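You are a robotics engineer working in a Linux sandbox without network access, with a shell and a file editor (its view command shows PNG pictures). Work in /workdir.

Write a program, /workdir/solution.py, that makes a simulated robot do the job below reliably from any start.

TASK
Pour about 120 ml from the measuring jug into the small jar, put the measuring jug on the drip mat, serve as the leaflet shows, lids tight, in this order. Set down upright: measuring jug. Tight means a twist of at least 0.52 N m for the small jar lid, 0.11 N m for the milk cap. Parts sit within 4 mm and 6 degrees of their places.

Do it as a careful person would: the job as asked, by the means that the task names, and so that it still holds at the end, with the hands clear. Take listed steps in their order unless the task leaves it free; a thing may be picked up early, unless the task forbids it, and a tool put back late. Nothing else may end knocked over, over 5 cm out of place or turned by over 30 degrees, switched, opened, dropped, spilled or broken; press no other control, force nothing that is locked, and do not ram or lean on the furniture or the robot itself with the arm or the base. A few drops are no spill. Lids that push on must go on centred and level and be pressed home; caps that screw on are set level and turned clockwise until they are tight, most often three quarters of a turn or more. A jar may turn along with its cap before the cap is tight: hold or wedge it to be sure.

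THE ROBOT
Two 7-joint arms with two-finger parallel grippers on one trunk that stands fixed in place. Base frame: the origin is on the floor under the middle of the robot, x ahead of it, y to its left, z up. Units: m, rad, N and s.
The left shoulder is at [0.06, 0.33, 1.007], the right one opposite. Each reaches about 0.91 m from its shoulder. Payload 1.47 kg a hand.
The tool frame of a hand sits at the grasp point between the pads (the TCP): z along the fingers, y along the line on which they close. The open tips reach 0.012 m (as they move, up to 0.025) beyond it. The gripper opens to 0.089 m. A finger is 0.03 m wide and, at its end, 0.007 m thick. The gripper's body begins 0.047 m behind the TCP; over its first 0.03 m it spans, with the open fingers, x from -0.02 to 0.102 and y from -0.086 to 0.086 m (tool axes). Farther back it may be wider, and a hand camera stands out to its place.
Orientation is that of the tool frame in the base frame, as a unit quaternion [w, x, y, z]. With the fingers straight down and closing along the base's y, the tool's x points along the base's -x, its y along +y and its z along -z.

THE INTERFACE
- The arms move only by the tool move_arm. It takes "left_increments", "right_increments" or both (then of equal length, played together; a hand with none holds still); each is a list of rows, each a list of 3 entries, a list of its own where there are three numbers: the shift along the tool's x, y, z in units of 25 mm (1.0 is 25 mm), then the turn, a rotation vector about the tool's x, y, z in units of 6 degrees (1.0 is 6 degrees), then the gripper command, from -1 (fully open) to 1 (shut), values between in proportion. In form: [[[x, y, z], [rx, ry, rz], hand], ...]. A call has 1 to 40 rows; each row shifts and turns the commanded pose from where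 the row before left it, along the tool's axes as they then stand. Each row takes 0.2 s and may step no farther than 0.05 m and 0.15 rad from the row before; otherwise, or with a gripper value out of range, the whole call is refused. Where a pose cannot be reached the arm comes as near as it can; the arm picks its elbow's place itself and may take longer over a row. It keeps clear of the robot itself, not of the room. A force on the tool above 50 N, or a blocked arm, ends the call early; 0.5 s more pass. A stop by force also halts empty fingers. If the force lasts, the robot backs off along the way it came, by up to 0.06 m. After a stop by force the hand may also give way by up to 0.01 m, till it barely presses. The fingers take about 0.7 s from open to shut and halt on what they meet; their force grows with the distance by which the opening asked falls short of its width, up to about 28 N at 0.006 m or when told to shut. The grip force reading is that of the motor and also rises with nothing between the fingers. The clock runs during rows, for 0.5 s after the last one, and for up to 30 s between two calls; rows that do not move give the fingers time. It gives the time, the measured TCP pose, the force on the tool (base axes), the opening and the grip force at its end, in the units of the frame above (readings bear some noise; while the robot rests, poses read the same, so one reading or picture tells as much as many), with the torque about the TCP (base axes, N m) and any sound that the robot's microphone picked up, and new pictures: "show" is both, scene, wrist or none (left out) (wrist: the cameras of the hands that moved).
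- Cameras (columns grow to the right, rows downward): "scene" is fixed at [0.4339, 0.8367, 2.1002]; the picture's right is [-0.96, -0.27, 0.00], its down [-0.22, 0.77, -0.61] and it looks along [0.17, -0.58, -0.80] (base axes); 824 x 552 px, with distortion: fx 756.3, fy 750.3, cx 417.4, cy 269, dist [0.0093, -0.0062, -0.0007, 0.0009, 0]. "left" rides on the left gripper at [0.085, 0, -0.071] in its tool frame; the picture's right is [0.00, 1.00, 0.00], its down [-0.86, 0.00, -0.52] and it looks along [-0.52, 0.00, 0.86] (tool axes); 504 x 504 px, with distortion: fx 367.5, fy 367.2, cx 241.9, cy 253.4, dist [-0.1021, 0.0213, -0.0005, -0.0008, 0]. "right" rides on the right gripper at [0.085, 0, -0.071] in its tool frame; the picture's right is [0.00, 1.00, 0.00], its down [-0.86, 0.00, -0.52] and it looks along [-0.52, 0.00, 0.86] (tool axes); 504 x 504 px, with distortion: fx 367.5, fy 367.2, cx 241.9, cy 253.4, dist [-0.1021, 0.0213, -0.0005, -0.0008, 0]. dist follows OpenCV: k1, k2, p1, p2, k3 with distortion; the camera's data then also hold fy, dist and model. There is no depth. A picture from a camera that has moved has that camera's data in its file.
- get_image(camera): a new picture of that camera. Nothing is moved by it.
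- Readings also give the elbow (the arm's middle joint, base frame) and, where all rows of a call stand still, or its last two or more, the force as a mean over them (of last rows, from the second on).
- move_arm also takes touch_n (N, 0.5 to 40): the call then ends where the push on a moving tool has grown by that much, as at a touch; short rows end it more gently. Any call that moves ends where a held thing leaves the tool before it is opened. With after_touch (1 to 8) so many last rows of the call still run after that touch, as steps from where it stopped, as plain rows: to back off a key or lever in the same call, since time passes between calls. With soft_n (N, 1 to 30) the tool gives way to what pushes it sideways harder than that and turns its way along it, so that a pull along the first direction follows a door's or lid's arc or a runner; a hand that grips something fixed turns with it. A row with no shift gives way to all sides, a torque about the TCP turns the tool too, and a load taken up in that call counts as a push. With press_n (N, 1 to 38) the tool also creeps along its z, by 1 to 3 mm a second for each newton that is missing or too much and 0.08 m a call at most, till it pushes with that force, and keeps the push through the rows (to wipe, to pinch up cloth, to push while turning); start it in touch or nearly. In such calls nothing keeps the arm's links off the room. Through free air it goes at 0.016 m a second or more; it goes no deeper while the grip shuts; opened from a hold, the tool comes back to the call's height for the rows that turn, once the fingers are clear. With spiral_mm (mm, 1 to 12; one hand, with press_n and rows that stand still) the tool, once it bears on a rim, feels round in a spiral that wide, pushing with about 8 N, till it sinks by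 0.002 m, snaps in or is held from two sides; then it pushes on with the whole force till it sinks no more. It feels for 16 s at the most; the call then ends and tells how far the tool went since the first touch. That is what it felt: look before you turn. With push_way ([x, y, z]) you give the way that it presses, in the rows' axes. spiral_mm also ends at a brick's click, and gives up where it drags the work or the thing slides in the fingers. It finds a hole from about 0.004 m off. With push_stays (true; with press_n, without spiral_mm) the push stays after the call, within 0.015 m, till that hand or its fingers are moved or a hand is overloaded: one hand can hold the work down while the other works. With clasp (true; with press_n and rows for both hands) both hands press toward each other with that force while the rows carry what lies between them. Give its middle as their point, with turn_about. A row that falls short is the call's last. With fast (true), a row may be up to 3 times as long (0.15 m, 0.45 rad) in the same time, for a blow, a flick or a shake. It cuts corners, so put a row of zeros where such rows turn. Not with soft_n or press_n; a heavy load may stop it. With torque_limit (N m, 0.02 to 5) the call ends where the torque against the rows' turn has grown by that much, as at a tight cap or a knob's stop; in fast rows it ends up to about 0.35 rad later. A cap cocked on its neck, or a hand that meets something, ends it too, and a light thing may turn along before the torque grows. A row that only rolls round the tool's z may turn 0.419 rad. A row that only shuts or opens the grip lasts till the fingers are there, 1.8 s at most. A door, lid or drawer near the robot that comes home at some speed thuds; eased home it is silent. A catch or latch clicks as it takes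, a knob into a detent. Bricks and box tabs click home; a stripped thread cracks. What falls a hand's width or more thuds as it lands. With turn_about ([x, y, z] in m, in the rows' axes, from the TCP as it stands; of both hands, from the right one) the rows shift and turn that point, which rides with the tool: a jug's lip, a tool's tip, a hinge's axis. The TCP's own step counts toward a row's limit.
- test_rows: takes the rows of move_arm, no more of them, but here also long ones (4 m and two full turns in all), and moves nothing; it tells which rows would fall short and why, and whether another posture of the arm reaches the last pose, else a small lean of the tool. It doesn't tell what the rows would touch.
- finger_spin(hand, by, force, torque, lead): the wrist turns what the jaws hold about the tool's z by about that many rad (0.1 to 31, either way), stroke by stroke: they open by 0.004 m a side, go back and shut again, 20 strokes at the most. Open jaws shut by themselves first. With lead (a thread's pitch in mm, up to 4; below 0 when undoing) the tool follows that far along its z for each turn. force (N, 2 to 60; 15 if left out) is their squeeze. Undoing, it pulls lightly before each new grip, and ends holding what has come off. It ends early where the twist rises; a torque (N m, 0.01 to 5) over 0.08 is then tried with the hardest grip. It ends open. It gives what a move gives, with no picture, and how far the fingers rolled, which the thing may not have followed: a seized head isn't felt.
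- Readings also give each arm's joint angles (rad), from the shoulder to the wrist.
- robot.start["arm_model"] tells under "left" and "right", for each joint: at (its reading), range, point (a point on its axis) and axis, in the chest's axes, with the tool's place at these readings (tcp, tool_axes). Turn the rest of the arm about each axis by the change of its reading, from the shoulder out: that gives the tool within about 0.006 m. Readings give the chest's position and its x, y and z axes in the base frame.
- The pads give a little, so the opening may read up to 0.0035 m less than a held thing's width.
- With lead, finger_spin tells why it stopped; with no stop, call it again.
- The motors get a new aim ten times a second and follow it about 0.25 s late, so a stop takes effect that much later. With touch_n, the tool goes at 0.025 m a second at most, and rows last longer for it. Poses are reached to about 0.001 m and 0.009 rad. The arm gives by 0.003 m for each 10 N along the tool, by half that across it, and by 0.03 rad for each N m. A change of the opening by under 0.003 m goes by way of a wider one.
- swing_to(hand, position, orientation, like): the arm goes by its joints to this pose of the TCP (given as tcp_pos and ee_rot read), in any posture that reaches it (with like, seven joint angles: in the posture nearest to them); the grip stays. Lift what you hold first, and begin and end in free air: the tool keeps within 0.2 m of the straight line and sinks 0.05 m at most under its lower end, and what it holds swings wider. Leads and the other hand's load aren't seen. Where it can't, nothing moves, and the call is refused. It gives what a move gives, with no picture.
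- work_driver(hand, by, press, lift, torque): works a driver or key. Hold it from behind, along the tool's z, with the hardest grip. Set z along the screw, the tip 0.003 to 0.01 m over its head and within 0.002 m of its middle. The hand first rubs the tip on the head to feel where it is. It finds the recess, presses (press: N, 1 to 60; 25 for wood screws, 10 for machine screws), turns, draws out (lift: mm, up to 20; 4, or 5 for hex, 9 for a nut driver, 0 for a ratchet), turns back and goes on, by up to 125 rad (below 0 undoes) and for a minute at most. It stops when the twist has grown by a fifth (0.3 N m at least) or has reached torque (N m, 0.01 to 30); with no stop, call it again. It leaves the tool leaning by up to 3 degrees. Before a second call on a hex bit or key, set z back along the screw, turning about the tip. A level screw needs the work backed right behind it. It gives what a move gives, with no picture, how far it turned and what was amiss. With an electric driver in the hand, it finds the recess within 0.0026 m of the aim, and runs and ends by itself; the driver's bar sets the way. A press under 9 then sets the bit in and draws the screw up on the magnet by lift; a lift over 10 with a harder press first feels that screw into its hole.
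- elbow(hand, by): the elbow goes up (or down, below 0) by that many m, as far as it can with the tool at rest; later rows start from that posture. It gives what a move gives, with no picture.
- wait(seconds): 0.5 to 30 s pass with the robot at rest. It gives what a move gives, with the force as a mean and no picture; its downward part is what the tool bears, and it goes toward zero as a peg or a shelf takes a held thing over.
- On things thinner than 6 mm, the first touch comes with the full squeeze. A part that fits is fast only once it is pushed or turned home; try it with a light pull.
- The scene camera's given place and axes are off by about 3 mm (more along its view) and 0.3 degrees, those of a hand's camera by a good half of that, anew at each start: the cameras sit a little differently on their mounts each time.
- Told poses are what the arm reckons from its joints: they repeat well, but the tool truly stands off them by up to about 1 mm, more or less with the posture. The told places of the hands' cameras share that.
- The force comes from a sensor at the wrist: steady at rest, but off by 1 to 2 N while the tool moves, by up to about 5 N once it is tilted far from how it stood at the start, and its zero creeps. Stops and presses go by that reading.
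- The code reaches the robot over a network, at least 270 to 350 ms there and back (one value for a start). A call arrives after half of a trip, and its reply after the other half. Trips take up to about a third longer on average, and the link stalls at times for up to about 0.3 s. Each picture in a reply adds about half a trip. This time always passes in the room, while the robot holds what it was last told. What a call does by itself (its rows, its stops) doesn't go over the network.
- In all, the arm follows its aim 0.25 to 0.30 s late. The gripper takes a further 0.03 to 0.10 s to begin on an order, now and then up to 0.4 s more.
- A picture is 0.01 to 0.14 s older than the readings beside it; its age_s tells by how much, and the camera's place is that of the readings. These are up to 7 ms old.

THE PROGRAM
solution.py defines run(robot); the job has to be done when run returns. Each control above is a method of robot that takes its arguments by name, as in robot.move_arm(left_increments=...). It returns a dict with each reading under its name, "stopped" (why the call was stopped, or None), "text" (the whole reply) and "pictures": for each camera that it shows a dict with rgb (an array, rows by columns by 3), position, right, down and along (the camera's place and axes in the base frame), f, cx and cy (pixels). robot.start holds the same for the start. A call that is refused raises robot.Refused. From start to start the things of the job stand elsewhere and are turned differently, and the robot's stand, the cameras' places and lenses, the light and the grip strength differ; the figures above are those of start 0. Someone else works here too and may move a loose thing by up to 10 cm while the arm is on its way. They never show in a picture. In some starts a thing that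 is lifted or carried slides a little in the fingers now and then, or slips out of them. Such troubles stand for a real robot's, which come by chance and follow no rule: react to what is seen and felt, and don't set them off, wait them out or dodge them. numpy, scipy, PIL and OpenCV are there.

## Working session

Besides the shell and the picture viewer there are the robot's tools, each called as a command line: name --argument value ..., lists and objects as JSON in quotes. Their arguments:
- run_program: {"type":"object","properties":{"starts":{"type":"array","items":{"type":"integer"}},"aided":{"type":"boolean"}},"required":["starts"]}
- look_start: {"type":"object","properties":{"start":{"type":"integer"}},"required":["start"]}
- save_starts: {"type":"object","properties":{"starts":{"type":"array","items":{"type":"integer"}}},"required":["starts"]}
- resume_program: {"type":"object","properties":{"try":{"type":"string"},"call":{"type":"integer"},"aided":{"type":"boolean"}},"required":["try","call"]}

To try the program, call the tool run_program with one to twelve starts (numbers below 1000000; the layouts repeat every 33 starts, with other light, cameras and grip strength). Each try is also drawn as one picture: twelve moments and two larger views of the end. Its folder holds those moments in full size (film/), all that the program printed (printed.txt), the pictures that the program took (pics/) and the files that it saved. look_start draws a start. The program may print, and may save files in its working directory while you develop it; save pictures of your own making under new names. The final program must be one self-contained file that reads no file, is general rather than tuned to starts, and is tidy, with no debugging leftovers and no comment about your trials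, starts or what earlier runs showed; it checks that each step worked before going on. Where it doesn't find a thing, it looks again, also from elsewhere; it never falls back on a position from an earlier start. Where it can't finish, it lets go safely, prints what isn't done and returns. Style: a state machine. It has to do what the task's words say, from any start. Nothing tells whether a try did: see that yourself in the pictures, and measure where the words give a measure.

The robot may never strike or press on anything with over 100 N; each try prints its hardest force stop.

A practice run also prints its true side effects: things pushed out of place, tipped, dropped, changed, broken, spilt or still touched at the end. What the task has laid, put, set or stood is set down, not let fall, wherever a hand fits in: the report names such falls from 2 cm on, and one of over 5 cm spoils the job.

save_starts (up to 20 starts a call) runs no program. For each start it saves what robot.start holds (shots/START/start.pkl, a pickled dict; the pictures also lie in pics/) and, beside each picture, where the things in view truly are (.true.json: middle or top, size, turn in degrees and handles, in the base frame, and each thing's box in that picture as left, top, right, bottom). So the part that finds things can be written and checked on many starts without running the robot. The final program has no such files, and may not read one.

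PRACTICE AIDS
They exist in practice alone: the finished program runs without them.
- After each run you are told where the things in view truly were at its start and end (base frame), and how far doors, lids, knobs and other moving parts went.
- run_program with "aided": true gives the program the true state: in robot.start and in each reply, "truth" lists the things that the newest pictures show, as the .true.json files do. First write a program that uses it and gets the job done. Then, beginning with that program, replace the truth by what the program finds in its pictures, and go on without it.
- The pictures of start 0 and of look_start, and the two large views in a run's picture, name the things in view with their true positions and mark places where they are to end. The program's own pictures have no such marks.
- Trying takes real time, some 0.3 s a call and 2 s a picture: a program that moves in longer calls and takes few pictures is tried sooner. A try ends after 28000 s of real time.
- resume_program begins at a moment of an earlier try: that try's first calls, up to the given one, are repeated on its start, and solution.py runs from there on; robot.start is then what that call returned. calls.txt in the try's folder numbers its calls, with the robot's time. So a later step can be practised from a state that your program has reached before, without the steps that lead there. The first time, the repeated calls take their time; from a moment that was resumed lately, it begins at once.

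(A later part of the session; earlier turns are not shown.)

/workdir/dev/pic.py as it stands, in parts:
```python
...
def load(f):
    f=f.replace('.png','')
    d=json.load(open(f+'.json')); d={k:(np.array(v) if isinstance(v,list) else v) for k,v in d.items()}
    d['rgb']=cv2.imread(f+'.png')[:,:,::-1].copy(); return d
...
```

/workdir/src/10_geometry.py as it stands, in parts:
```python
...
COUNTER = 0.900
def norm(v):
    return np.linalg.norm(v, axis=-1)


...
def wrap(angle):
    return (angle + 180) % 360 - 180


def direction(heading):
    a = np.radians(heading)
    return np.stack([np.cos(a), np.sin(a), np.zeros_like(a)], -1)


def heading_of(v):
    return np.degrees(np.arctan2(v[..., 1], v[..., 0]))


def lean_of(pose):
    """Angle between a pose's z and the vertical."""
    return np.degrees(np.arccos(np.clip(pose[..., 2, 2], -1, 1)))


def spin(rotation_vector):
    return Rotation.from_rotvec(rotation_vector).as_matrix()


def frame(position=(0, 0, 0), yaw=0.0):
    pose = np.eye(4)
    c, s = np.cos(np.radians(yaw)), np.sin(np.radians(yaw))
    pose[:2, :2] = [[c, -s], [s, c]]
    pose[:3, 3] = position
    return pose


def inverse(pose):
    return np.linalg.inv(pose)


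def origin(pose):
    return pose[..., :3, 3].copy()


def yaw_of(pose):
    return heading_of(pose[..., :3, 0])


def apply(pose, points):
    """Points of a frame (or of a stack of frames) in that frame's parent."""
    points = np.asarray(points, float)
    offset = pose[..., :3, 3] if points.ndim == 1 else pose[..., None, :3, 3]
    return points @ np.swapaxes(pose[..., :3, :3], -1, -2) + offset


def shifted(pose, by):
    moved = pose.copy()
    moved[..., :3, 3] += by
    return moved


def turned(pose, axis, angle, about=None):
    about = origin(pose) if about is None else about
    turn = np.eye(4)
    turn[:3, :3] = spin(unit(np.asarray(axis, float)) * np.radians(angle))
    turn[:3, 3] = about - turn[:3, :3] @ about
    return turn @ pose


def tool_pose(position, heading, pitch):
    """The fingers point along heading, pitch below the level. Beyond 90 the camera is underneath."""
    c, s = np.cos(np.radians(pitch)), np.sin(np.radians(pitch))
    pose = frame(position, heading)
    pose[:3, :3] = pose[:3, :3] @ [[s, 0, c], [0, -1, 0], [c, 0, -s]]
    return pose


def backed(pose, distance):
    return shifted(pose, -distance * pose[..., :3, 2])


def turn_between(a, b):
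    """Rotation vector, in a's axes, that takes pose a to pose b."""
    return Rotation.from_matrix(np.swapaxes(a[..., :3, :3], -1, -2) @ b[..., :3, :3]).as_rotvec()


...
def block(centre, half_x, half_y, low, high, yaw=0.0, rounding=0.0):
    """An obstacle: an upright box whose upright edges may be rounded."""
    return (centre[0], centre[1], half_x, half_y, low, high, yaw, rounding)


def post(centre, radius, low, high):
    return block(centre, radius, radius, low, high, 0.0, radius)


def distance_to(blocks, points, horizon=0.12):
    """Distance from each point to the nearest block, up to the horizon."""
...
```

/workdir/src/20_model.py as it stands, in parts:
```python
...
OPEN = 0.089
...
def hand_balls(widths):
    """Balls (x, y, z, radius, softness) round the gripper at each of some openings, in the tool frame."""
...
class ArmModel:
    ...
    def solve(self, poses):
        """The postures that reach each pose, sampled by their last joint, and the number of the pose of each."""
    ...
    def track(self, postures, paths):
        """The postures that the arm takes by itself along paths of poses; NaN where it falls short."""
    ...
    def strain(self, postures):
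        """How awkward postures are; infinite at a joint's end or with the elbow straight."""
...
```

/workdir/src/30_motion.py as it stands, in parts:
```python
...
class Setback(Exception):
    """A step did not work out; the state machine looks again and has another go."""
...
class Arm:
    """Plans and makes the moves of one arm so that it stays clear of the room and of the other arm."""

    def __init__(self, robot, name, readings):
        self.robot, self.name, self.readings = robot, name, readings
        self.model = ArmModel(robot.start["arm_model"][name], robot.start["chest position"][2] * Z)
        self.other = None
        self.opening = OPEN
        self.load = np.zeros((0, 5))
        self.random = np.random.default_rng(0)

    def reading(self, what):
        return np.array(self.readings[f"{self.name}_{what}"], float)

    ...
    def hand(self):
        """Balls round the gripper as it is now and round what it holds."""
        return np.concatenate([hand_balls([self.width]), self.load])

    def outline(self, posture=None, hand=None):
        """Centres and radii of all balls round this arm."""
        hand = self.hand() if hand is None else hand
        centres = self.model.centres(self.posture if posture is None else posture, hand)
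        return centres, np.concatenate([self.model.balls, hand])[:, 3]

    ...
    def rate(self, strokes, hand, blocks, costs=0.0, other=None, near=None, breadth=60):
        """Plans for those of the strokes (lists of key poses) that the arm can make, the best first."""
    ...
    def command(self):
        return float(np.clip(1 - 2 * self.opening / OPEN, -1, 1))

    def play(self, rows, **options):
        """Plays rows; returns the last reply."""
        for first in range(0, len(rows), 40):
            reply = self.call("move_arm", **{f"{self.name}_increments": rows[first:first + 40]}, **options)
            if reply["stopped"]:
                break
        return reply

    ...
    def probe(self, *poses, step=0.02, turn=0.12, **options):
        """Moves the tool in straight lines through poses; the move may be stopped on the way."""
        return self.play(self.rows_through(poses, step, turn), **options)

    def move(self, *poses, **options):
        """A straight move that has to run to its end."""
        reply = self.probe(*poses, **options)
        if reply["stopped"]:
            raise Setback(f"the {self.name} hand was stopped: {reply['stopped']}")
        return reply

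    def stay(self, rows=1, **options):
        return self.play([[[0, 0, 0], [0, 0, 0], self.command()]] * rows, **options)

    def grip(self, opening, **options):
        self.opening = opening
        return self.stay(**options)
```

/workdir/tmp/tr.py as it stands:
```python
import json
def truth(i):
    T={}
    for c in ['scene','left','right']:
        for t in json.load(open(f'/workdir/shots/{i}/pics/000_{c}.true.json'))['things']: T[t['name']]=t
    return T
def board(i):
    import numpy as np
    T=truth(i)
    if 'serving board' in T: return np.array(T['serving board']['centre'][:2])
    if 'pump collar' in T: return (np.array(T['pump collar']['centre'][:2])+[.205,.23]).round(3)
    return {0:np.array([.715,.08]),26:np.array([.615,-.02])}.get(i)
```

View /workdir/tmp/m.png

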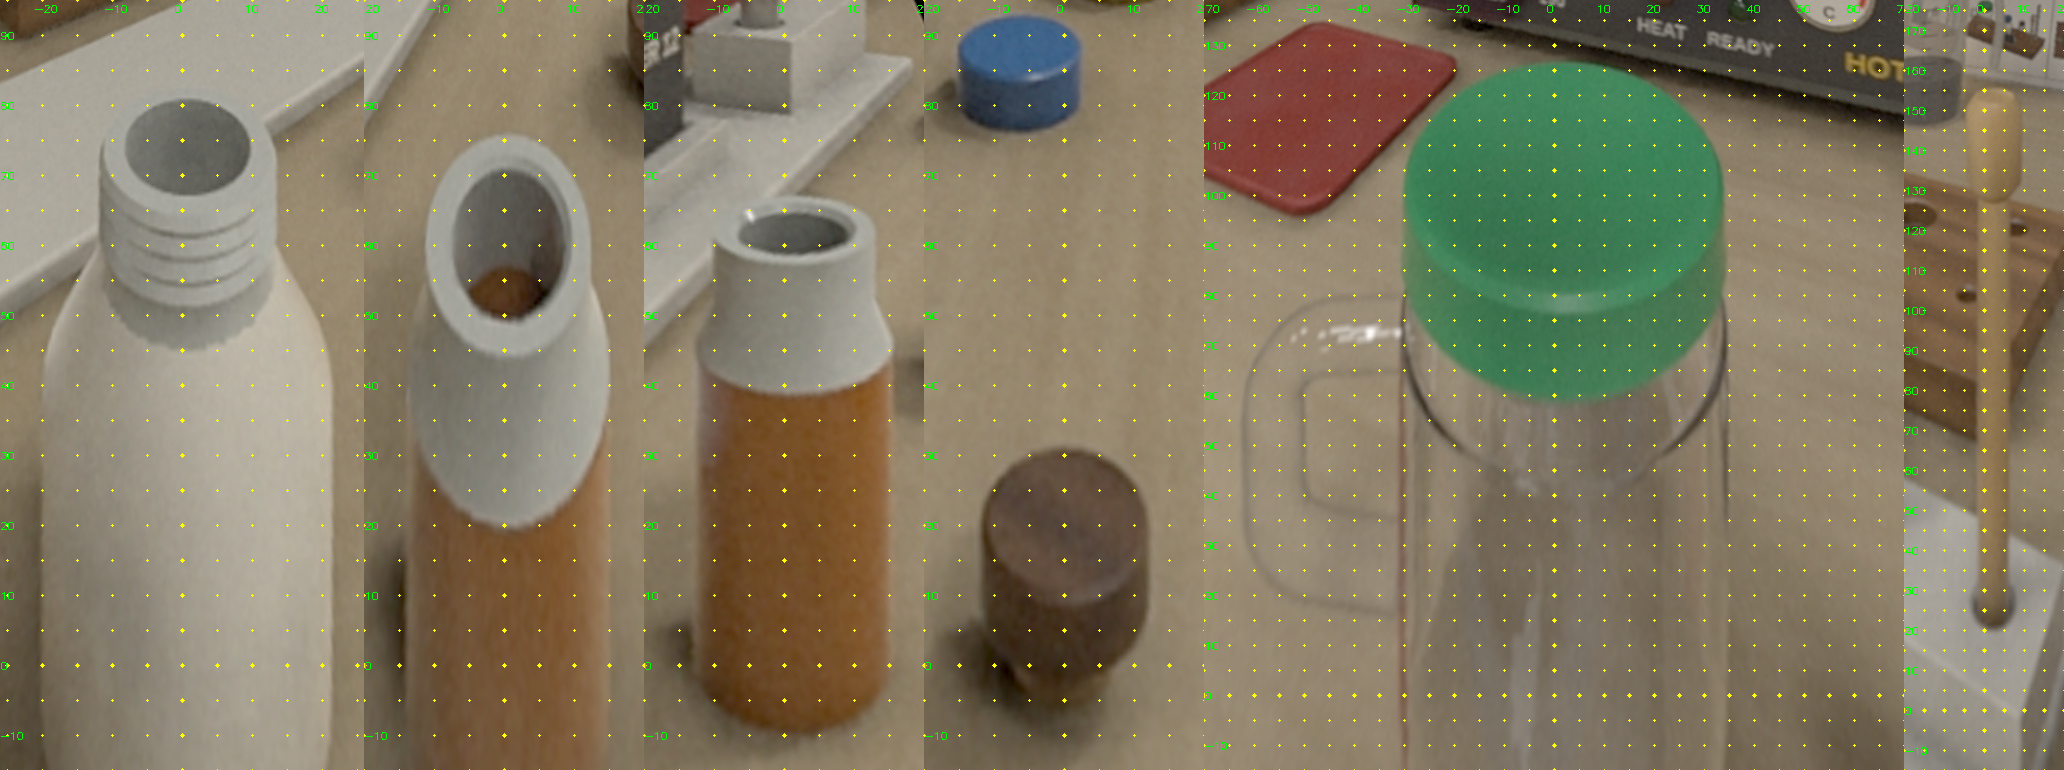

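View /workdir/tmp/m1.png

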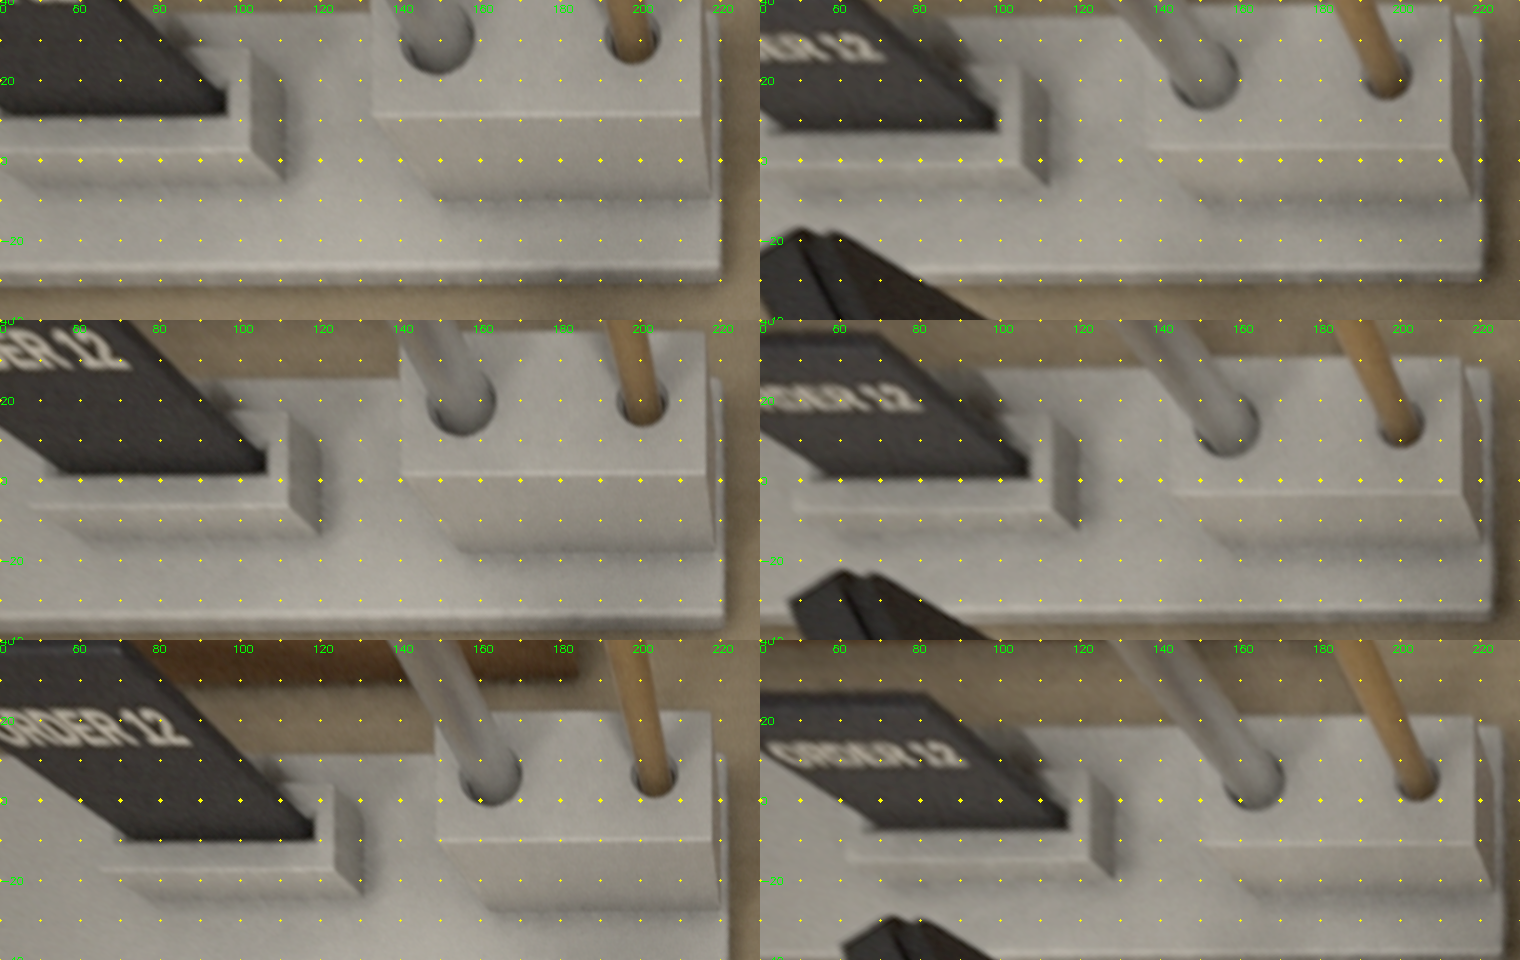

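```bash
cd /workdir
cat > src/35_things.py <<'E'

# --------------------------------------------------------------------------------------------- the things

MM = 0.001
ALL_ROUND = tuple(range(0, 360, 15))


class Grasp:
    """A way to hold a thing: the tool's pose in the thing's frame, and the thing's width between the pads."""

    def __init__(self, tool, width, opening, cost):
        self.tool, self.width, self.opening, self.cost = tool, width, opening, cost


def grasps(point, width, beyond, pitches, best, headings=(0,), cost=0.0, slack=14):
    """Grasps of a point (mm) that lies beyond the TCP by so much; the nearer the best pitch, the better."""
    return [Grasp(backed(tool_pose(np.array(point) * MM, heading, pitch), beyond * MM), width * MM,
                  min((width + slack) * MM, OPEN), cost + abs(pitch - best) / 40)
            for heading in headings for pitch in pitches]


def drum(radius, low, high):
    return post((0, 0), radius * MM, low * MM, high * MM)


def slab(left, right, half_width, low, high):
    return block(((left + right) / 2 * MM, 0), (right - left) / 2 * MM, half_width * MM, low * MM, high * MM)


class Thing:
    """A thing on the counter. Its frame sits in the middle of its foot, with z upward and x toward its handle."""

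    def __init__(self, name, bulk, turns=(0,)):
        self.name, self.bulk, self.turns = name, bulk, turns
        self.height = max(part[5] for part in bulk)
        self.radius = max(part[3] for part in bulk)
        self.pose = None

    @property
    def middle(self):
        return apply(self.pose, Z * self.height / 2)

    @property
    def upright(self):
        return lean_of(self.pose) < 4

    def blocks(self, pose=None):
        """The thing as obstacles."""
        pose = self.pose if pose is None else pose
        if lean_of(pose) < 4:
            return [block(apply(pose, (x, y, 0)), half_x, half_y, pose[2, 3] + low, pose[2, 3] + high, yaw_of(pose), r)
                    for x, y, half_x, half_y, low, high, _, r in self.bulk]
        level, blocks = frame(yaw=heading_of(pose[:3, 2])), []
        for x, _, half_x, half_y, low, high, _, _ in self.bulk:
            centre = apply(pose, (x, 0, (low + high) / 2))
            a, b, c = abs((level.T @ pose)[:3, :3]) @ (half_x, half_y, (high - low) / 2)
            blocks.append(block(centre, a, b, centre[2] - c, centre[2] + c, yaw_of(level)))
        return blocks

    def balls(self, pose):
        """Balls (x, y, z, radius, softness) that cover the thing."""
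        balls = []
        for x, _, half_x, half_y, low, high, _, _ in self.bulk:
            size = max(half_y, 0.008)
            spare_x, spare_z = max(half_x - size, 0), max((high - low - size) / 2, 0)
            for a, b in itertools.product(*(np.linspace(-s, s, 1 + int(np.ceil(1.3 * s / size)))
                                            for s in (spare_x, spare_z))):
                balls.append((*apply(pose, (x + a, 0, (low + high) / 2 + b)), 1.1 * size + 0.002, 0.008))
        return np.array(balls)


BOARD = Thing("serving board", [slab(-150, 150, 58, 0, 26)])
HOLDER = Thing("garnish holder", [slab(-220, 220, 32, 0, 8), slab(150, 218, 17, 0, 30), slab(51, 113, 10, 0, 18)])
MAT = Thing("drip mat", [slab(-55, 55, 55, 0, 7)])
JUG = Thing("measuring jug", [drum(38, 0, 55), drum(45, 55, 122), slab(-52, -40, 10, 105, 122),
                              slab(42, 75, 6, 33, 118)])
JAR = Thing("small jar", [drum(32, 0, 102), slab(32, 63, 6, 17, 81)])
LID = Thing("jar lid", [drum(32, 0, 14)], ALL_ROUND)
BOTTLE = Thing("milk bottle", [drum(20, 0, 56), drum(13, 56, 74)], ALL_ROUND)
CAP = Thing("milk cap", [drum(17, 0, 14)], ALL_ROUND)
VIAL = Thing("syrup vial", [drum(14, 0, 62)], ALL_ROUND)
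CORK = Thing("cork", [drum(8, 0, 9), drum(12, 9, 21)], ALL_ROUND)
STRAW = Thing("straw", [drum(6, 0, 160)], ALL_ROUND)
STIRRER = Thing("stirrer", [drum(4, 0, 130), drum(7, 130, 150)], ALL_ROUND)
TAG = Thing("order tag", [slab(-25, 25, 2.5, 0, 46)])
COLLAR = Thing("pump collar", [drum(19, 0, 18)], ALL_ROUND)
THINGS = [BOARD, HOLDER, MAT, JUG, LID, JAR, STRAW, STIRRER, TAG, COLLAR, VIAL, CAP, BOTTLE, CORK]

# Where the leaflet shows each part: in or on which thing, and its pose in that thing's frame.
PLACES = {thing: (base, frame(np.array(position) * MM, yaw)) for thing, base, position, yaw in [
    (JAR, BOARD, (-90, 0, 14), 180), (LID, JAR, (0, 0, 91), 0), (BOTTLE, BOARD, (4.7, 15.6, 12), 0),
    (CAP, BOTTLE, (0, 0, 63), 0), (VIAL, BOARD, (65.7, 20, 12), 0), (CORK, VIAL, (0, 0, 53), 0),
    (STRAW, BOARD, (122, 34, 4), 0), (STIRRER, BOARD, (122, -20, 4), 0), (TAG, BOARD, (40, -40.3, 12), 0)]}

GRASPS = {
    JAR: grasps((0, 0, 95), 57, 13, (90, 75, 60), 90, ALL_ROUND),
    LID: grasps((0, 0, 7), 64, 14.5, (90,), 90) + grasps((0, 0, 9), 64, 16, (80, 70), 90, cost=1),
    BOTTLE: grasps((0, 0, 44), 40, 10, (90, 75, 60, 45), 85),
    CAP: grasps((0, 0, 7), 34, 19, (90,), 90) + grasps((0, 0, 10), 34, 21, (80, 70), 90, cost=1),
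    VIAL: grasps((0, 0, 40), 28, 14, (90, 75, 60, 45), 85),
    CORK: grasps((0, 0, 15), 24, 20, (90, 75, 60), 90),
    STRAW: grasps((0, 0, 145), 12, 6, (90, 75, 60, 45, 30), 80),
    STIRRER: grasps((0, 0, 140), 14, 8, (90, 75, 60, 45, 30), 80),
    TAG: grasps((0, 0, 35), 5, 14, (45, 60, 75, 90, 105, 120, 135), 90, (0, 180))}
JAR_BY_LID = grasps((0, 0, 98), 64, 10, (90, 75, 60, 45), 90, ALL_ROUND)
JAR_BY_HANDLE = (grasps((57, 0, 50), 11, 12, (15, 22, 30), 22, (180,), slack=30)
                 + grasps((57, 0, 58), 11, 12, (135, 145, 155), 145, slack=30))
JUG_BY_HANDLE = (grasps((69, 0, 80), 10, 10, (20, 35), 35, (180,), slack=24)
                 + grasps((68, 0, 95), 10, 10, (50, 65), 35, (180,), slack=24)
                 + grasps((67, 0, 103), 10, 8, (80, 95), 35, (180,), slack=24))
JUG_BY_BODY = grasps((0, 0, 68), 78, 8, (15, 25), 20, range(-45, 46, 15), cost=1.5)
TWISTS = {LID: grasps((0, 0, 7), 64, 10, (90,), 90) + grasps((0, 0, 8), 64, 12, (80, 70, 60), 90, cost=2),
          CAP: grasps((0, 0, 7), 34, 16, (90,), 90) + grasps((0, 0, 8), 34, 18, (80, 70, 60), 90, cost=2)}

# The fixed things round the board, as offsets from its middle: x from and to, y from and to, and the top's height.
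FURNITURE = [
    (0.02, 0.45, -0.605, -0.30, 0.9, 1.012), (0.08, 0.45, -0.56, -0.335, 1.0, 1.18), (0.3, 0.5, -0.6, -0.3, 1.0, 1.26),
    (-0.02, 0.1, -0.525, -0.37, 1.115, 1.155), (0.0, 0.02, -0.375, -0.325, 0.94, 0.99),
    (0.115, 0.38, 0.26, 0.48, 0.9, 1.1), (0.09, 0.40, 0.26, 0.48, 1.1, 1.40), (0.325, 0.5, -0.19, 0.19, 0.9, 1.2),
    (0.45, 1.0, -2.0, 2.0, 0.9, 2.0), (-0.07, 0.45, 0.55, 1.2, 0.9, 1.03), (0.15, 0.45, 0.5, 1.2, 0.9, 1.22),
    (-0.1, 0.45, -1.0, -0.6, 0.9, 0.94)]
COUNTER_EDGE = -0.295
TRUNK = [post((-0.105, 0), 0.04, 0.7, 2.0), block((0, 0), 0.2, 0.45, 0.6, 0.74)]


class Room:
    """What the arms have to keep clear of."""

    def __init__(self, centre):
        self.centre = np.array([centre[0], centre[1], COUNTER])
        self.counter = block(self.centre + (COUNTER_EDGE + 1) * X, 1, 2, 0, COUNTER)
        self.fixed = TRUNK + [block(self.centre + ((x0 + x1) / 2, (y0 + y1) / 2, 0), (x1 - x0) / 2, (y1 - y0) / 2,
                                    low, high) for x0, x1, y0, y1, low, high in FURNITURE]

    def clutter(self, *but):
        return self.fixed + [part for thing in THINGS if thing.pose is not None and thing not in but
                             for part in thing.blocks()]

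    def blocks(self, *but):
        return [self.counter] + self.clutter(*but)

    def grid(self, step, margin):
        """Points all over the part of the counter where the work is done."""
        x, y = np.meshgrid(np.arange(COUNTER_EDGE + margin, 0.33, step), np.arange(-0.62, 0.55, step), indexing="ij")
        return self.centre + np.stack([x, y, 0 * x], -1)

    def free_spots(self, clearance, near, *but):
        """Bare spots of the counter, well apart from each other; roomy ones near a point come first."""
        spots = self.grid(0.01, 0.06).reshape(-1, 3)
        room = distance_to(self.clutter(*but), spots)
        spots = spots[np.argsort(norm(spots - near) - 3 * np.minimum(room, clearance + 0.04))]
        spots = spots[distance_to(self.clutter(*but), spots) > clearance]
        chosen = []
        while len(spots):
            chosen.append(spots[0])
            spots = spots[norm(spots - spots[0]) > 0.05]
        return chosen

E
cat > dev/off.py <<'E'
# offline helpers: exec src, set poses from truth
import sys,glob,pickle,time
sys.path.insert(0,'/workdir/tmp')
from tr import truth,board
for _f in sorted(glob.glob('/workdir/src/[0-9]*.py')): exec(compile(open(_f).read(),_f,'exec'))
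exec(open('/workdir/dev/tpose.py').read())
np.set_printoptions(precision=3,suppress=True,linewidth=170)
class Rb:
    class Refused(Exception): pass
    def __init__(s,i): s.start=pickle.load(open(f'/workdir/shots/{i}/start.pkl','rb'))
def setup(i):
    T=truth(i)
    for t in THINGS: t.pose=tpose(t,T)
    BOARD.pose=frame([*board(i),.9],-90)
    if HOLDER.pose is None: HOLDER.pose=TAG.pose@frame([-.082,0,-.008])
    return Room(origin(BOARD.pose))
E
cat > dev/tpose.py <<'E'
TNAME={'jar lid':'small jar lid','milk bottle':'little milk bottle','cork':'vial cork','straw':'steel straw','stirrer':'wooden stirrer'}
def tpose(th,T):
    t=T.get(TNAME.get(th.name,th.name))
    if t is None: return None
    c=np.array(t['centre'],float)
    if th in(JUG,JAR): c=c-(.0158 if th is JAR else .016)*direction(t['yaw'])
    p=frame(c,t['yaw'])
    if t['tilt']>8: p=turned(p,p[:3,1],t['tilt'])
    return backed(p,th.height/2)
E
cat > tmp/hold.py <<'E'
exec(open('dev/off.py').read())
for i in [0,3,17,21,26,6,1,9,13]:
    room=setup(i); rb=Rb(i); rd=dict(rb.start); L,R=Arm(rb,'left',rd),Arm(rb,'right',rd); L.other=R;R.other=L
    for a in(L,R):
        p=a.rate([[tool_pose([.2,.6*a.model.side,1.22],h*a.model.side,90)] for h in(20,40,60)],hand_balls([OPEN]),room.blocks()); rd[a.name+'_joint angles']=p[0].first
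    JUG.pose=MAT.pose@frame([0,0,.007]); t=time.time()
    seat=BOARD.pose@PLACES[JAR][1]; c=origin(seat)
    O=[(y,g) for y in range(-240,-29,15) for g in range(6)]
    G=[frame(c,y)@JAR_BY_HANDLE[g].tool for y,g in O]
    P=R.rate([[backed(g,.04),g] for g in G],hand_balls([.041,.011]),room.blocks(JAR,LID)+[post(c,.055,1.05,1.3)],breadth=90)
    out=[]
    for p in P[:6]:
        oth=R.outline(p.last,hand_balls([.011]))
        best=None
        for sw in(120,60,30):
            Q=[(y,k) for y in ALL_ROUND for k in range(4)]
            S=[[frame(c+Z*.091,y-a)@TWISTS[LID][k].tool for a in np.linspace(0,sw,4)] for y,k in Q]
            q=L.rate([[shifted(s[0],Z*.03)]+s for s in S],hand_balls([.078]),room.blocks(JAR,LID),[TWISTS[LID][k].cost for y,k in Q],oth)
            if q: best=(sw,Q[q[0].index],round(float(q[0].cost),1)); break
        out.append((O[p.index],round(float(p.cost),1),best))
    print(i,board(i),len(P),*out,round(time.time()-t))
E
python3 tmp/hold.py
```

```text
0 [0.715 0.08 ] 22 ((-165, 4), 0.7, (30, (345, 1), 3.6)) ((-165, 1), 1.0, (30, (345, 1), 4.0)) ((-165, 2), 1.0, None) ((-165, 3), 1.0, None) ((-180, 2), 1.2, None) ((-150, 3), 1.2, None) 2
3 [0.715 0.18 ] 3 ((-150, 3), 1.8, None) ((-150, 4), 2.7, (30, (0, 1), 3.5)) ((-105, 3), 5.0, (60, (330, 3), 4.9)) 2
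17 [0.565 0.33 ] 8 ((-165, 1), 2.0, (120, (60, 0), 1.8)) ((-150, 2), 2.5, (30, (0, 0), 3.0)) ((-150, 3), 2.6, (30, (0, 0), 2.4)) ((-150, 4), 3.1, (120, (90, 0), 1.3)) ((-165, 0), 3.2, (120, (0, 0), 0.5)) ((-150, 1), 3.4, (120, (75, 0), 1.8)) 2
21 [0.665 0.23 ] 6 ((-165, 4), 2.5, (120, (75, 0), 1.3)) ((-150, 3), 2.7, (30, (0, 0), 2.6)) ((-165, 3), 2.7, (30, (345, 0), 2.6)) ((-150, 2), 3.5, (30, (0, 0), 3.1)) ((-105, 3), 3.5, (60, (315, 2), 4.5)) ((-135, 3), 4.4, (30, (15, 0), 2.6)) 3
26 [ 0.615 -0.02 ] 29 ((-210, 4), 0.7, (120, (30, 0), 2.1)) ((-165, 4), 0.8, (120, (75, 0), 1.4)) ((-210, 1), 0.9, (120, (30, 0), 2.0)) ((-210, 3), 1.0, (30, (300, 0), 3.7)) ((-210, 2), 1.0, (30, (300, 0), 3.3)) ((-165, 3), 1.0, (30, (345, 0), 2.6)) 3
6 [0.665 0.18 ] 20 ((-165, 4), 0.9, (120, (75, 0), 1.4)) ((-180, 1), 0.9, (120, (45, 0), 1.9)) ((-180, 4), 1.0, (120, (60, 0), 1.3)) ((-165, 3), 1.1, (30, (345, 0), 2.6)) ((-180, 2), 1.1, (30, (330, 0), 3.1)) ((-165, 1), 1.1, (120, (60, 0), 1.9)) 2
1 [0.565 0.18 ] 28 ((-165, 4), 0.6, (120, (75, 0), 1.3)) ((-180, 4), 0.7, (120, (60, 0), 1.3)) ((-180, 1), 0.8, (120, (45, 0), 1.8)) ((-150, 4), 0.8, (120, (90, 0), 1.3)) ((-165, 3), 1.0, (30, (345, 0), 2.5)) ((-180, 2), 1.0, (30, (330, 0), 3.0)) 3
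9 [0.665 0.03 ] 32 ((-180, 4), 0.6, (120, (60, 0), 1.5)) ((-195, 4), 0.7, (120, (45, 0), 1.6)) ((-165, 4), 0.7, (120, (75, 0), 1.6)) ((-195, 1), 0.8, (120, (30, 0), 2.1)) ((-180, 1), 0.9, (120, (45, 0), 2.1)) ((-210, 4), 1.0, (120, (15, 0), 3.8)) 2
13 [0.615 0.23 ] 9 ((-165, 4), 1.0, (120, (75, 0), 1.3)) ((-165, 3), 1.2, (30, (345, 0), 2.5)) ((-150, 3), 1.5, (30, (0, 0), 2.5)) ((-90, 3), 2.2, (60, (330, 2), 4.3)) ((-165, 2), 2.4, (30, (345, 0), 3.0)) ((-150, 4), 2.6, (120, (90, 0), 1.3)) 3
```

```bash
cd /workdir && python3 - <<'E'
import re
p='src/35_things.py'; s=open(p).read()
s=s.replace('''LID = Thing("jar lid"''','''CLOSED_JAR = Thing("closed jar", [drum(32, 0, 105), slab(32, 63, 6, 17, 81)])
LID = Thing("jar lid"''')
s=s.replace("JUG, LID, JAR, STRAW","JUG, CLOSED_JAR, JAR, LID, STRAW")
s=s.replace('''JAR_BY_LID = grasps((0, 0, 98), 64, 10, (90, 75, 60, 45), 90, ALL_ROUND)
''','')
s=s.replace('''    LID: grasps((0, 0, 7), 64, 14.5, (90,), 90) + grasps((0, 0, 9), 64, 16, (80, 70), 90, cost=1),''','''    CLOSED_JAR: grasps((0, 0, 98), 64, 10, (90, 75, 60, 45), 90, ALL_ROUND),
    LID: grasps((0, 0, 7), 64, 14.5, (90,), 90) + grasps((0, 0, 10), 64, 16, (80, 70), 90, cost=1),''')
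open(p,'w').write(s)
p='src/30_motion.py'; s=open(p).read()
s=s.replace('''        self.load = np.zeros((0, 5))
''','''        self.held = self.hold = self.grasp = None
''')
s=s.replace('''        return np.concatenate([hand_balls([self.width]), self.load])
''','''        balls = hand_balls([self.width])
        return np.concatenate([balls, self.held.balls(self.hold)]) if self.held else balls
''')
s=s.replace('''of the room and of the other arm."""
''','''of the room and of the other arm.

    held is the thing in the hand, hold its pose in the tool frame, and grasp the way it was taken.
    """
''')
open(p,'w').write(s)
E
sed -i "s/^TNAME={/TNAME={'closed jar':'small jar',/; s/if th in(JUG,JAR): c=c-(.0158 if th is JAR else .016)/if th in(JUG,JAR,CLOSED_JAR): c=c-(.016 if th is JUG else .0158)/; s/return backed(p,th.height\/2)/return backed(p,(JAR if th is CLOSED_JAR else th).height\/2)/" dev/tpose.py
sed -i "s/^    BOARD.pose=frame(\[\*board(i),.9\],-90)/    JAR.pose=LID.pose=None; BOARD.pose=frame([*board(i),.9],-90)/" dev/off.py
cat > src/45_skills.py <<'E'

# ------------------------------------------------------------------------------------------------- skills

APPROACH, HOVER = 0.06, 0.045
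CAMERA_PLACE, CAMERA_PITCH = np.array([0.085, 0, -0.071]), 31


def on_handle(point, pitch):
    return tool_pose(point, 180, pitch)


class Choice:
    """A planned way to pick a thing up."""

    def __init__(self, arm, thing, grasp, plan, cost):
        self.arm, self.thing, self.grasp, self.plan, self.cost = arm, thing, grasp, plan, cost


def cheapest(options):
    return sorted(options, key=lambda option: option.cost)


class Skills:
    """Looking, picking, placing and screwing. Each skill checks its outcome and raises Setback if it is amiss."""

    def __init__(self, robot):
        self.robot = robot
        readings = dict(robot.start)
        self.left, self.right = self.arms = [Arm(robot, name, readings) for name in ("left", "right")]
        self.left.other, self.right.other = self.right, self.left
        self.eyes = Eyes(robot, self.arms)
        self.room = None
        self.rests = {}

    # Getting about

    def rest(self, arm):
        """The posture in which an arm waits beside the robot."""
        if arm not in self.rests:
            side = arm.model.side
            postures = arm.model.solve(tool_pose((0.2, 0.62 * side, 1.22), 50 * side, 90)[None])[0]
            self.rests[arm] = postures[np.argmin(arm.model.strain(postures) + abs(postures[:, [2, 4]]).sum(1))]
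        return self.rests[arm]

    def resting(self, arm):
        return arm.outline(self.rest(arm), hand_balls([OPEN]))

    def travel(self, arm, posture):
        upright = None
        if arm.held and lean_of(arm.pose @ arm.hold) < 10 and lean_of(arm.model.tool(posture) @ arm.hold) < 10:
            upright = (arm.hold[:3, 2], 22 if arm.held in (JUG, JAR) else 50)
        return arm.travel(posture, self.room.blocks(arm.held), upright)

    def park(self, arm):
        if abs(arm.posture - self.rest(arm)).max() > 0.25 and not self.travel(arm, self.rest(arm)):
            raise Setback(f"the {arm.name} arm found no way back")

    def go(self, arm, plans, purpose):
        """Takes the arm to the beginning of the first plan that it can get to."""
        for plan in plans[:6]:
            if self.travel(arm, plan.first):
                self.check_grip(arm)
                return plan
        raise Setback(f"the {arm.name} arm found no way to {purpose}")

    # Looking

    def view_plans(self, arm, point, distance, slope, heading=None):
        """Plans that point the hand's camera at a point, looking down by slope and along heading if it can."""
        eye = CAMERA_PLACE + distance * spin(-np.radians(CAMERA_PITCH) * Y) @ Z
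        strokes, costs = [], []
        for way, extra in itertools.product(ALL_ROUND, (0, -15, 15)):
            for tool in (tool_pose(point, way, slope + extra - CAMERA_PITCH),
                         tool_pose(point, way + 180, 180 - slope - extra - CAMERA_PITCH)):
                strokes.append([tool @ frame(-eye)])
                costs.append(abs(extra) / 15 + (0 if heading is None else abs(wrap(way - heading)) / 40))
        return arm.rate(strokes, hand_balls([OPEN]), self.room.blocks(), costs, self.resting(arm.other), breadth=30)

    def view(self, arm, point, distance, slope=60, heading=None):
        self.go(arm, self.view_plans(arm, point, distance, slope, heading), "a viewpoint")
        return self.eyes.shoot(arm.name)

    def sight(self, arm, thing, picture):
        """Brings a thing's pose up to date from a close picture."""
        before = thing.pose
        thing.pose = self.eyes.track(thing, [picture], before)
        if norm(origin(thing.pose) - origin(before)) > 0.012 or norm(turn_between(before, thing.pose)) > 0.25:
            raise Setback(f"the {thing.name} has moved")

    # Picking and placing

    def grasp_plans(self, arm, poses, options, blocks, near=None):
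        """For each grasp that the arm can make on a thing at one of the poses, the best plan to come and lift it."""
        pairs = list(itertools.product(options, poses))
        pairs = [(grasp, pose @ grasp.tool) for grasp, pose in pairs if abs((pose @ grasp.tool)[2, 1]) < 0.15]
        if not pairs:
            return {}
        strokes = [[backed(tool, APPROACH), tool, shifted(tool, HOVER * Z)] for _, tool in pairs]
        hand = hand_balls([options[0].opening, options[0].width])
        plans = arm.rate(strokes, hand, blocks, [grasp.cost / 2 for grasp, _ in pairs], self.resting(arm.other), near,
                         breadth=100)
        return {pairs[plan.index][0]: plan for plan in plans[::-1]}

    def choices(self, thing, targets, options=None, arms=None, but=()):
        """Ways to pick a thing up so that it can be put at one of the targets, the best first."""
        blocks, found = self.room.blocks(thing, *but), []
        for arm in arms or self.arms:
            picks = self.grasp_plans(arm, thing.alike([thing.pose]), options or GRASPS[thing], blocks)
            places = self.grasp_plans(arm, thing.alike(targets), list(picks), blocks)
            found += [Choice(arm, thing, grasp, picks[grasp], picks[grasp].cost + places[grasp].cost
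                             + 0.3 * abs(picks[grasp].last - places[grasp].last).max()) for grasp in places]
        return cheapest(found)

    def close_on(self, arm, thing, grasp, tool):
        """From the beginning of a stroke: has a last look at a thing, moves in and shuts the fingers on it."""
        arm.grip(grasp.opening)
        aim = inverse(thing.pose) @ tool
        self.sight(arm, thing, self.eyes.shoot(arm.name))
        tool = thing.pose @ aim
        arm.move(backed(tool, 0.04))
        arm.move(tool, step=0.008)
        self.squeeze(arm, thing, grasp)

    def squeeze(self, arm, thing, grasp):
        arm.grip(0)
        if not -0.005 < arm.width - grasp.width < 0.004:
            width = arm.width
            arm.grip(grasp.opening)
            raise Setback(f"the fingers shut to {width / MM:.0f} mm on the {thing.name}")

    def pick(self, choices, thing):
        """Picks a thing up in the first of the ways that the arm can get to; returns the arm."""
        for choice in choices[:6]:
            arm = choice.arm
            self.park(arm.other)
            if self.travel(arm, choice.plan.first):
                self.close_on(arm, thing, choice.grasp, choice.plan.stroke[1])
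                self.lift(arm, thing, choice.grasp)
                return arm
        raise Setback(f"no hand can get at the {thing.name}")

    def lift(self, arm, thing, grasp):
        arm.held, arm.hold, arm.grasp = thing, inverse(arm.pose) @ thing.pose, grasp
        arm.hold[1, 3] = 0
        arm.move(shifted(arm.pose, HOVER * Z), step=0.009)
        self.check_grip(arm)

    @staticmethod
    def check_grip(arm):
        if arm.held and arm.width < max(arm.grasp.width - 0.008, arm.grasp.width / 2):
            raise Setback(f"the {arm.held.name} slipped out of the fingers")

    def lower(self, arm, goal, force=4.0):
        """Lowers the tool until what it holds bears on something; tells how far above the goal that is."""
        for _ in range(4):
            before = arm.pose[2, 3]
            reply = arm.probe(shifted(arm.pose, (goal[2, 3] - 0.004 - before) * Z), step=0.003, touch_n=force)
            short = arm.pose[2, 3] - goal[2, 3]
            if not reply["stopped"] or short < 0.001 or before - arm.pose[2, 3] < 0.001:
                break
        self.check_grip(arm)
        return short

    def release(self, arm):
        """Lets go of what the hand holds and draws back from it."""
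        thing, pose = arm.held, arm.pose @ arm.hold
        arm.grip(arm.grasp.opening)
        thing.pose = frame(origin(pose), yaw_of(pose)) if lean_of(pose) < 8 else pose
        arm.held = None
        arm.move(backed(arm.pose, APPROACH), step=0.012)

    def hover(self, arm, targets, but=()):
        """Brings the held thing over one of the targets; returns that target and a picture from there."""
        thing = arm.held
        targets = thing.alike(targets)
        tools = [target @ inverse(arm.hold) for target in targets]
        plans = arm.rate([[shifted(tool, HOVER * Z), tool, backed(tool, APPROACH)] for tool in tools],
                         hand_balls([arm.grasp.opening, arm.grasp.width]), self.room.blocks(thing, *but))
        plan = self.go(arm, plans, f"put the {thing.name} down")
        picture = self.eyes.shoot(arm.name)
        arm.hold = self.eyes.in_hand(arm, picture)
        return targets[plan.index], picture

    def set_down(self, arm, targets):
        """Stands the held thing at one of the targets."""
        thing = arm.held
        target, _ = self.hover(arm, targets)
        goal = target @ inverse(arm.hold)
        arm.move(shifted(goal, 0.015 * Z), step=0.01)
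        if self.lower(arm, goal) > 0.01:
            raise Setback(f"the {thing.name} met something on its way down")
        self.release(arm)
        self.sight(arm, thing, self.eyes.shoot(arm.name))

    def insert(self, arm):
        """Lowers the held part into its place in the leaflet's picture, and keeps hold of it."""
        part = arm.held
        base, place = PLACES[part]
        target, picture = self.hover(arm, [base.pose @ place], [] if base is BOARD else [base])
        place = inverse(base.pose) @ target
        self.sight(arm, base, picture)
        goal = base.pose @ place @ inverse(arm.hold)
        depth = base.height - place[2, 3]
        for _ in range(2):
            arm.move(shifted(goal, (depth + 0.005) * Z), step=0.008)
        allowance = 0.0025 + PROUD.get(part, 0)
        if self.lower(arm, goal) > allowance:
            arm.stay(3, press_n=5, spiral_mm=4, push_way=(-arm.pose[2, :3]).tolist())
            if self.lower(arm, goal) > allowance:
                raise Setback(f"the {part.name} did not go into its place")

    # Screwing

    def twist_plans(self, arm, lid, seat, sense, but, other=None):
        """Plans to grip a lid on its seat and turn it (sense 1: anticlockwise) as far as the arm can in one go."""
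        options = list(itertools.product(TWISTS[lid], ALL_ROUND))
        found = []
        for sweep, cost in ((200, 0), (120, 0.5), (70, 1.5), (35, 4)):
            if found and found[0].cost < cost + 1:
                break
            strokes = [[seat @ frame(yaw=yaw + sense * angle) @ grasp.tool for angle in np.linspace(0, sweep, 6)]
                       for grasp, yaw in options]
            plans = arm.rate([[shifted(stroke[0], 0.035 * Z)] + stroke for stroke in strokes],
                             hand_balls([TWISTS[lid][0].opening]), self.room.blocks(lid, *but),
                             [grasp.cost + cost for grasp, _ in options], other, breadth=40)
            for plan in plans:
                plan.grasp, plan.sweep = options[plan.index][0], sense * sweep
            found = cheapest(found + plans)
        return found

    @staticmethod
    def swivel(arm, centre, angle, pace, **options):
        """Turns the tool about the vertical through a point, by pace degrees a row."""
        pose, count = arm.pose, int(np.ceil(abs(angle) / pace))
        up = pose[2, :3]
        if "press_n" in options:
            options["push_way"] = (-up).tolist()
        pivot = apply(inverse(pose), (centre[0], centre[1], pose[2, 3]))
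        return arm.play([[[0, 0, 0], (up * angle / count / 6).tolist(), arm.command()]] * count,
                        turn_about=pivot.tolist(), **options)

    def hold_plans(self, place, sense, yaws=ALL_ROUND):
        """Ways for the right hand to hold the jar by its handle while the left one turns the lid, the best first."""
        options = list(itertools.product(JAR_BY_HANDLE, yaws))
        tools = [frame(place, yaw) @ grasp.tool for grasp, yaw in options]
        blocks = self.room.blocks(CLOSED_JAR) + [post(place, 0.055, place[2] + 0.135, place[2] + 0.4)]
        hand = hand_balls([JAR_BY_HANDLE[0].opening, JAR_BY_HANDLE[0].width])
        found = []
        for plan in self.right.rate([[backed(tool, APPROACH), tool] for tool in tools], hand, blocks,
                                    [grasp.cost for grasp, _ in options], self.resting(self.left))[:8]:
            if found and found[0].cost < plan.cost + 2.5:
                break
            holding = self.right.outline(plan.last, hand_balls([JAR_BY_HANDLE[0].width]))
            twists = self.twist_plans(self.left, LID, frame(place) @ PLACES[LID][1], sense, [CLOSED_JAR], holding)
            if twists:
                plan.grasp, plan.yaw = options[plan.index]
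                plan.cost += twists[0].cost
                found = cheapest(found + [plan])
        return found

E
cat > src/50_job.py <<'E'

# ------------------------------------------------------------------------------------------------ the job

SPOUT = np.array([-0.051, 0, 0.122])
# The spout's way while the jug tips: the tilt, how far it stays short of the jar's axis, its height over the rim.
POUR_PATH = np.array([(0, 0.045, 0.06), (30, 0.026, 0.045), (55, 0.013, 0.024), (70, 0.011, 0.016), (88, 0.010, 0.012)])
RETRIES = 5


def pouring(jar, heading, tilt):
    """The jug's pose when it is tipped toward heading over a jar that stands at a point."""
    short, height = (np.interp(tilt, POUR_PATH[:, 0], POUR_PATH[:, k]) for k in (1, 2))
    lip = frame(jar + (JAR.height + height) * Z - short * direction(heading), heading + 180)
    return turned(lip, lip[:3, 1], -tilt) @ frame(-SPOUT)


class Job(Skills):
    """The state machine. Each state does one step, checks it, and names the next state."""

    def run(self):
        state, setbacks = self.survey, 0
        while state:
            try:
                state, setbacks = state(), 0
            except Setback as setback:
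                print(f"{state.__name__}: {setback}")
                setbacks += 1
                if setbacks > RETRIES:
                    return
                self.recover()

    def recover(self):
        for arm in self.arms:
            try:
                self.check_grip(arm)
            except Setback:
                arm.held = None

    def holding(self, thing):
        return next((arm for arm in self.arms if arm.held is thing), None)

    def survey(self):
        return self.stage_jar

    def stage_jar(self):
        """Stands the jar where two hands can open it and the jug can be tipped over it."""
        jar = CLOSED_JAR
        near = (origin(jar.pose) + (0.42, -0.03, COUNTER)) / 2
        found = []
        for number, spot in enumerate(self.room.free_spots(0.055, near, jar)[:14]):
            pours = self.pour_plans(self.left, spot, inverse(JUG_BY_HANDLE[1].tool))
            yaws = [yaw for yaw in ALL_ROUND
                    if distance_to(self.room.clutter(jar), apply(frame(spot, yaw), (0.055, 0, 0.02))) > 0.025]
            holds = pours and self.hold_plans(spot, 1, yaws)
            choices = holds and self.choices(jar, [frame(spot, holds[0].yaw)])
            if choices:
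                found.append((pours[0].cost + holds[0].cost + choices[0].cost, frame(spot, holds[0].yaw), choices))
                found.sort(key=lambda option: option[0])
            if found and found[0][0] < 7 + number:
                break
        if not found:
            raise Setback("there is no room to open the jar")
        _, target, choices = found[0]
        self.set_down(self.holding(jar) or self.pick(choices, jar), [target])
        return self.open_jar

    def hold_jar(self, sense):
        jar = CLOSED_JAR
        self.park(self.left)
        plan = self.go(self.right, self.hold_plans(origin(jar.pose), sense, [yaw_of(jar.pose)]), "the jar's handle")
        self.close_on(self.right, jar, plan.grasp, plan.stroke[1])

    def let_go_of_jar(self):
        self.right.grip(JAR_BY_HANDLE[0].opening)
        self.right.move(backed(self.right.pose, APPROACH))

    def open_jar(self):
        arm = self.left
        self.hold_jar(1)
        seat = CLOSED_JAR.pose @ PLACES[LID][1]
        plan = self.go(arm, self.twist_plans(arm, LID, seat, 1, [CLOSED_JAR]), "the jar's lid")
        self.unscrew(arm, plan, seat)
        JAR.pose, LID.pose, CLOSED_JAR.pose = CLOSED_JAR.pose, arm.pose @ inverse(plan.grasp.tool), None
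        self.lift(arm, LID, plan.grasp)
        self.let_go_of_jar()
        return self.lay_lid_aside

    def lay_lid_aside(self):
        self.park(self.right)
        spots = [spot for spot in self.room.free_spots(0.05, np.array([0.45, 0.3, COUNTER]), LID)
                 if norm(spot - origin(JAR.pose)) > 0.13]
        self.set_down(self.left, [frame(spot) for spot in spots[:3]])
        return self.take_jug

    def pour_plans(self, arm, jar, hold, near=None):
        strokes = [[pouring(jar, heading, tilt) @ inverse(hold) for tilt in POUR_PATH[:, 0]] for heading in ALL_ROUND]
        hand = np.concatenate([hand_balls([JUG_BY_HANDLE[0].width]), JUG.balls(hold)])
        return arm.rate(strokes, hand, self.room.blocks(JUG, JAR, CLOSED_JAR), 0.0, self.resting(arm.other), near)

    def on_mat(self):
        return [MAT.pose @ frame(MAT.height * Z, yaw) for yaw in ALL_ROUND]

    def take_jug(self):
        choices = []
        for choice in self.choices(JUG, self.on_mat(), JUG_BY_HANDLE):
            pours = self.pour_plans(choice.arm, origin(JAR.pose), inverse(choice.grasp.tool), choice.plan.last)
            if pours:
                choice.cost += pours[0].cost
                choices.append(choice)
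        self.pick(cheapest(choices), JUG)
        return self.pour

    def put_jug_on_mat(self):
        arm = self.holding(JUG)
        self.park(arm.other)
        self.set_down(arm, self.on_mat())
        return self.seat_jar

    def place(self, part):
        """Brings a part to its place; returns the arm, which still holds it."""
        base, place = PLACES[part]
        arm = self.holding(part) or self.pick(self.choices(part, [base.pose @ place], but=[] if base is BOARD else [base]), part)
        self.insert(arm)
        return arm

    def seat(self, part):
        arm = self.place(part)
        self.release(arm)
        self.sight(arm, part, self.eyes.shoot(arm.name))

    def seat_jar(self):
        self.seat(JAR)
        return self.fit_lid


def run(robot):
    Job(robot).run()
E
python3 - <<'E'
p='/workdir/src/35_things.py'; s=open(p).read()
s=s.replace('''    def blocks(self, pose=None):
        """The thing as''','''    def alike(self, poses):
        """All poses in which the thing is placed just as in one of these."""
        return [pose @ frame(yaw=turn) for pose in poses for turn in self.turns]

    def blocks(self, pose=None):
        """The thing as''')
s=s.replace('''
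GRASPS = {''','''# How much higher a closure rests before it is screwed or pressed home.
PROUD = {LID: 0.005, CAP: 0.005, CORK: 0.002}

GRASPS = {''')
s=s.replace("TWISTS = {LID: grasps((0, 0, 7), 64, 10, (90,), 90)","TWISTS = {LID: grasps((0, 0, 7), 64, 14.5, (90,), 90)")
open(p,'w').write(s)
E
```

```text
(no output)
```

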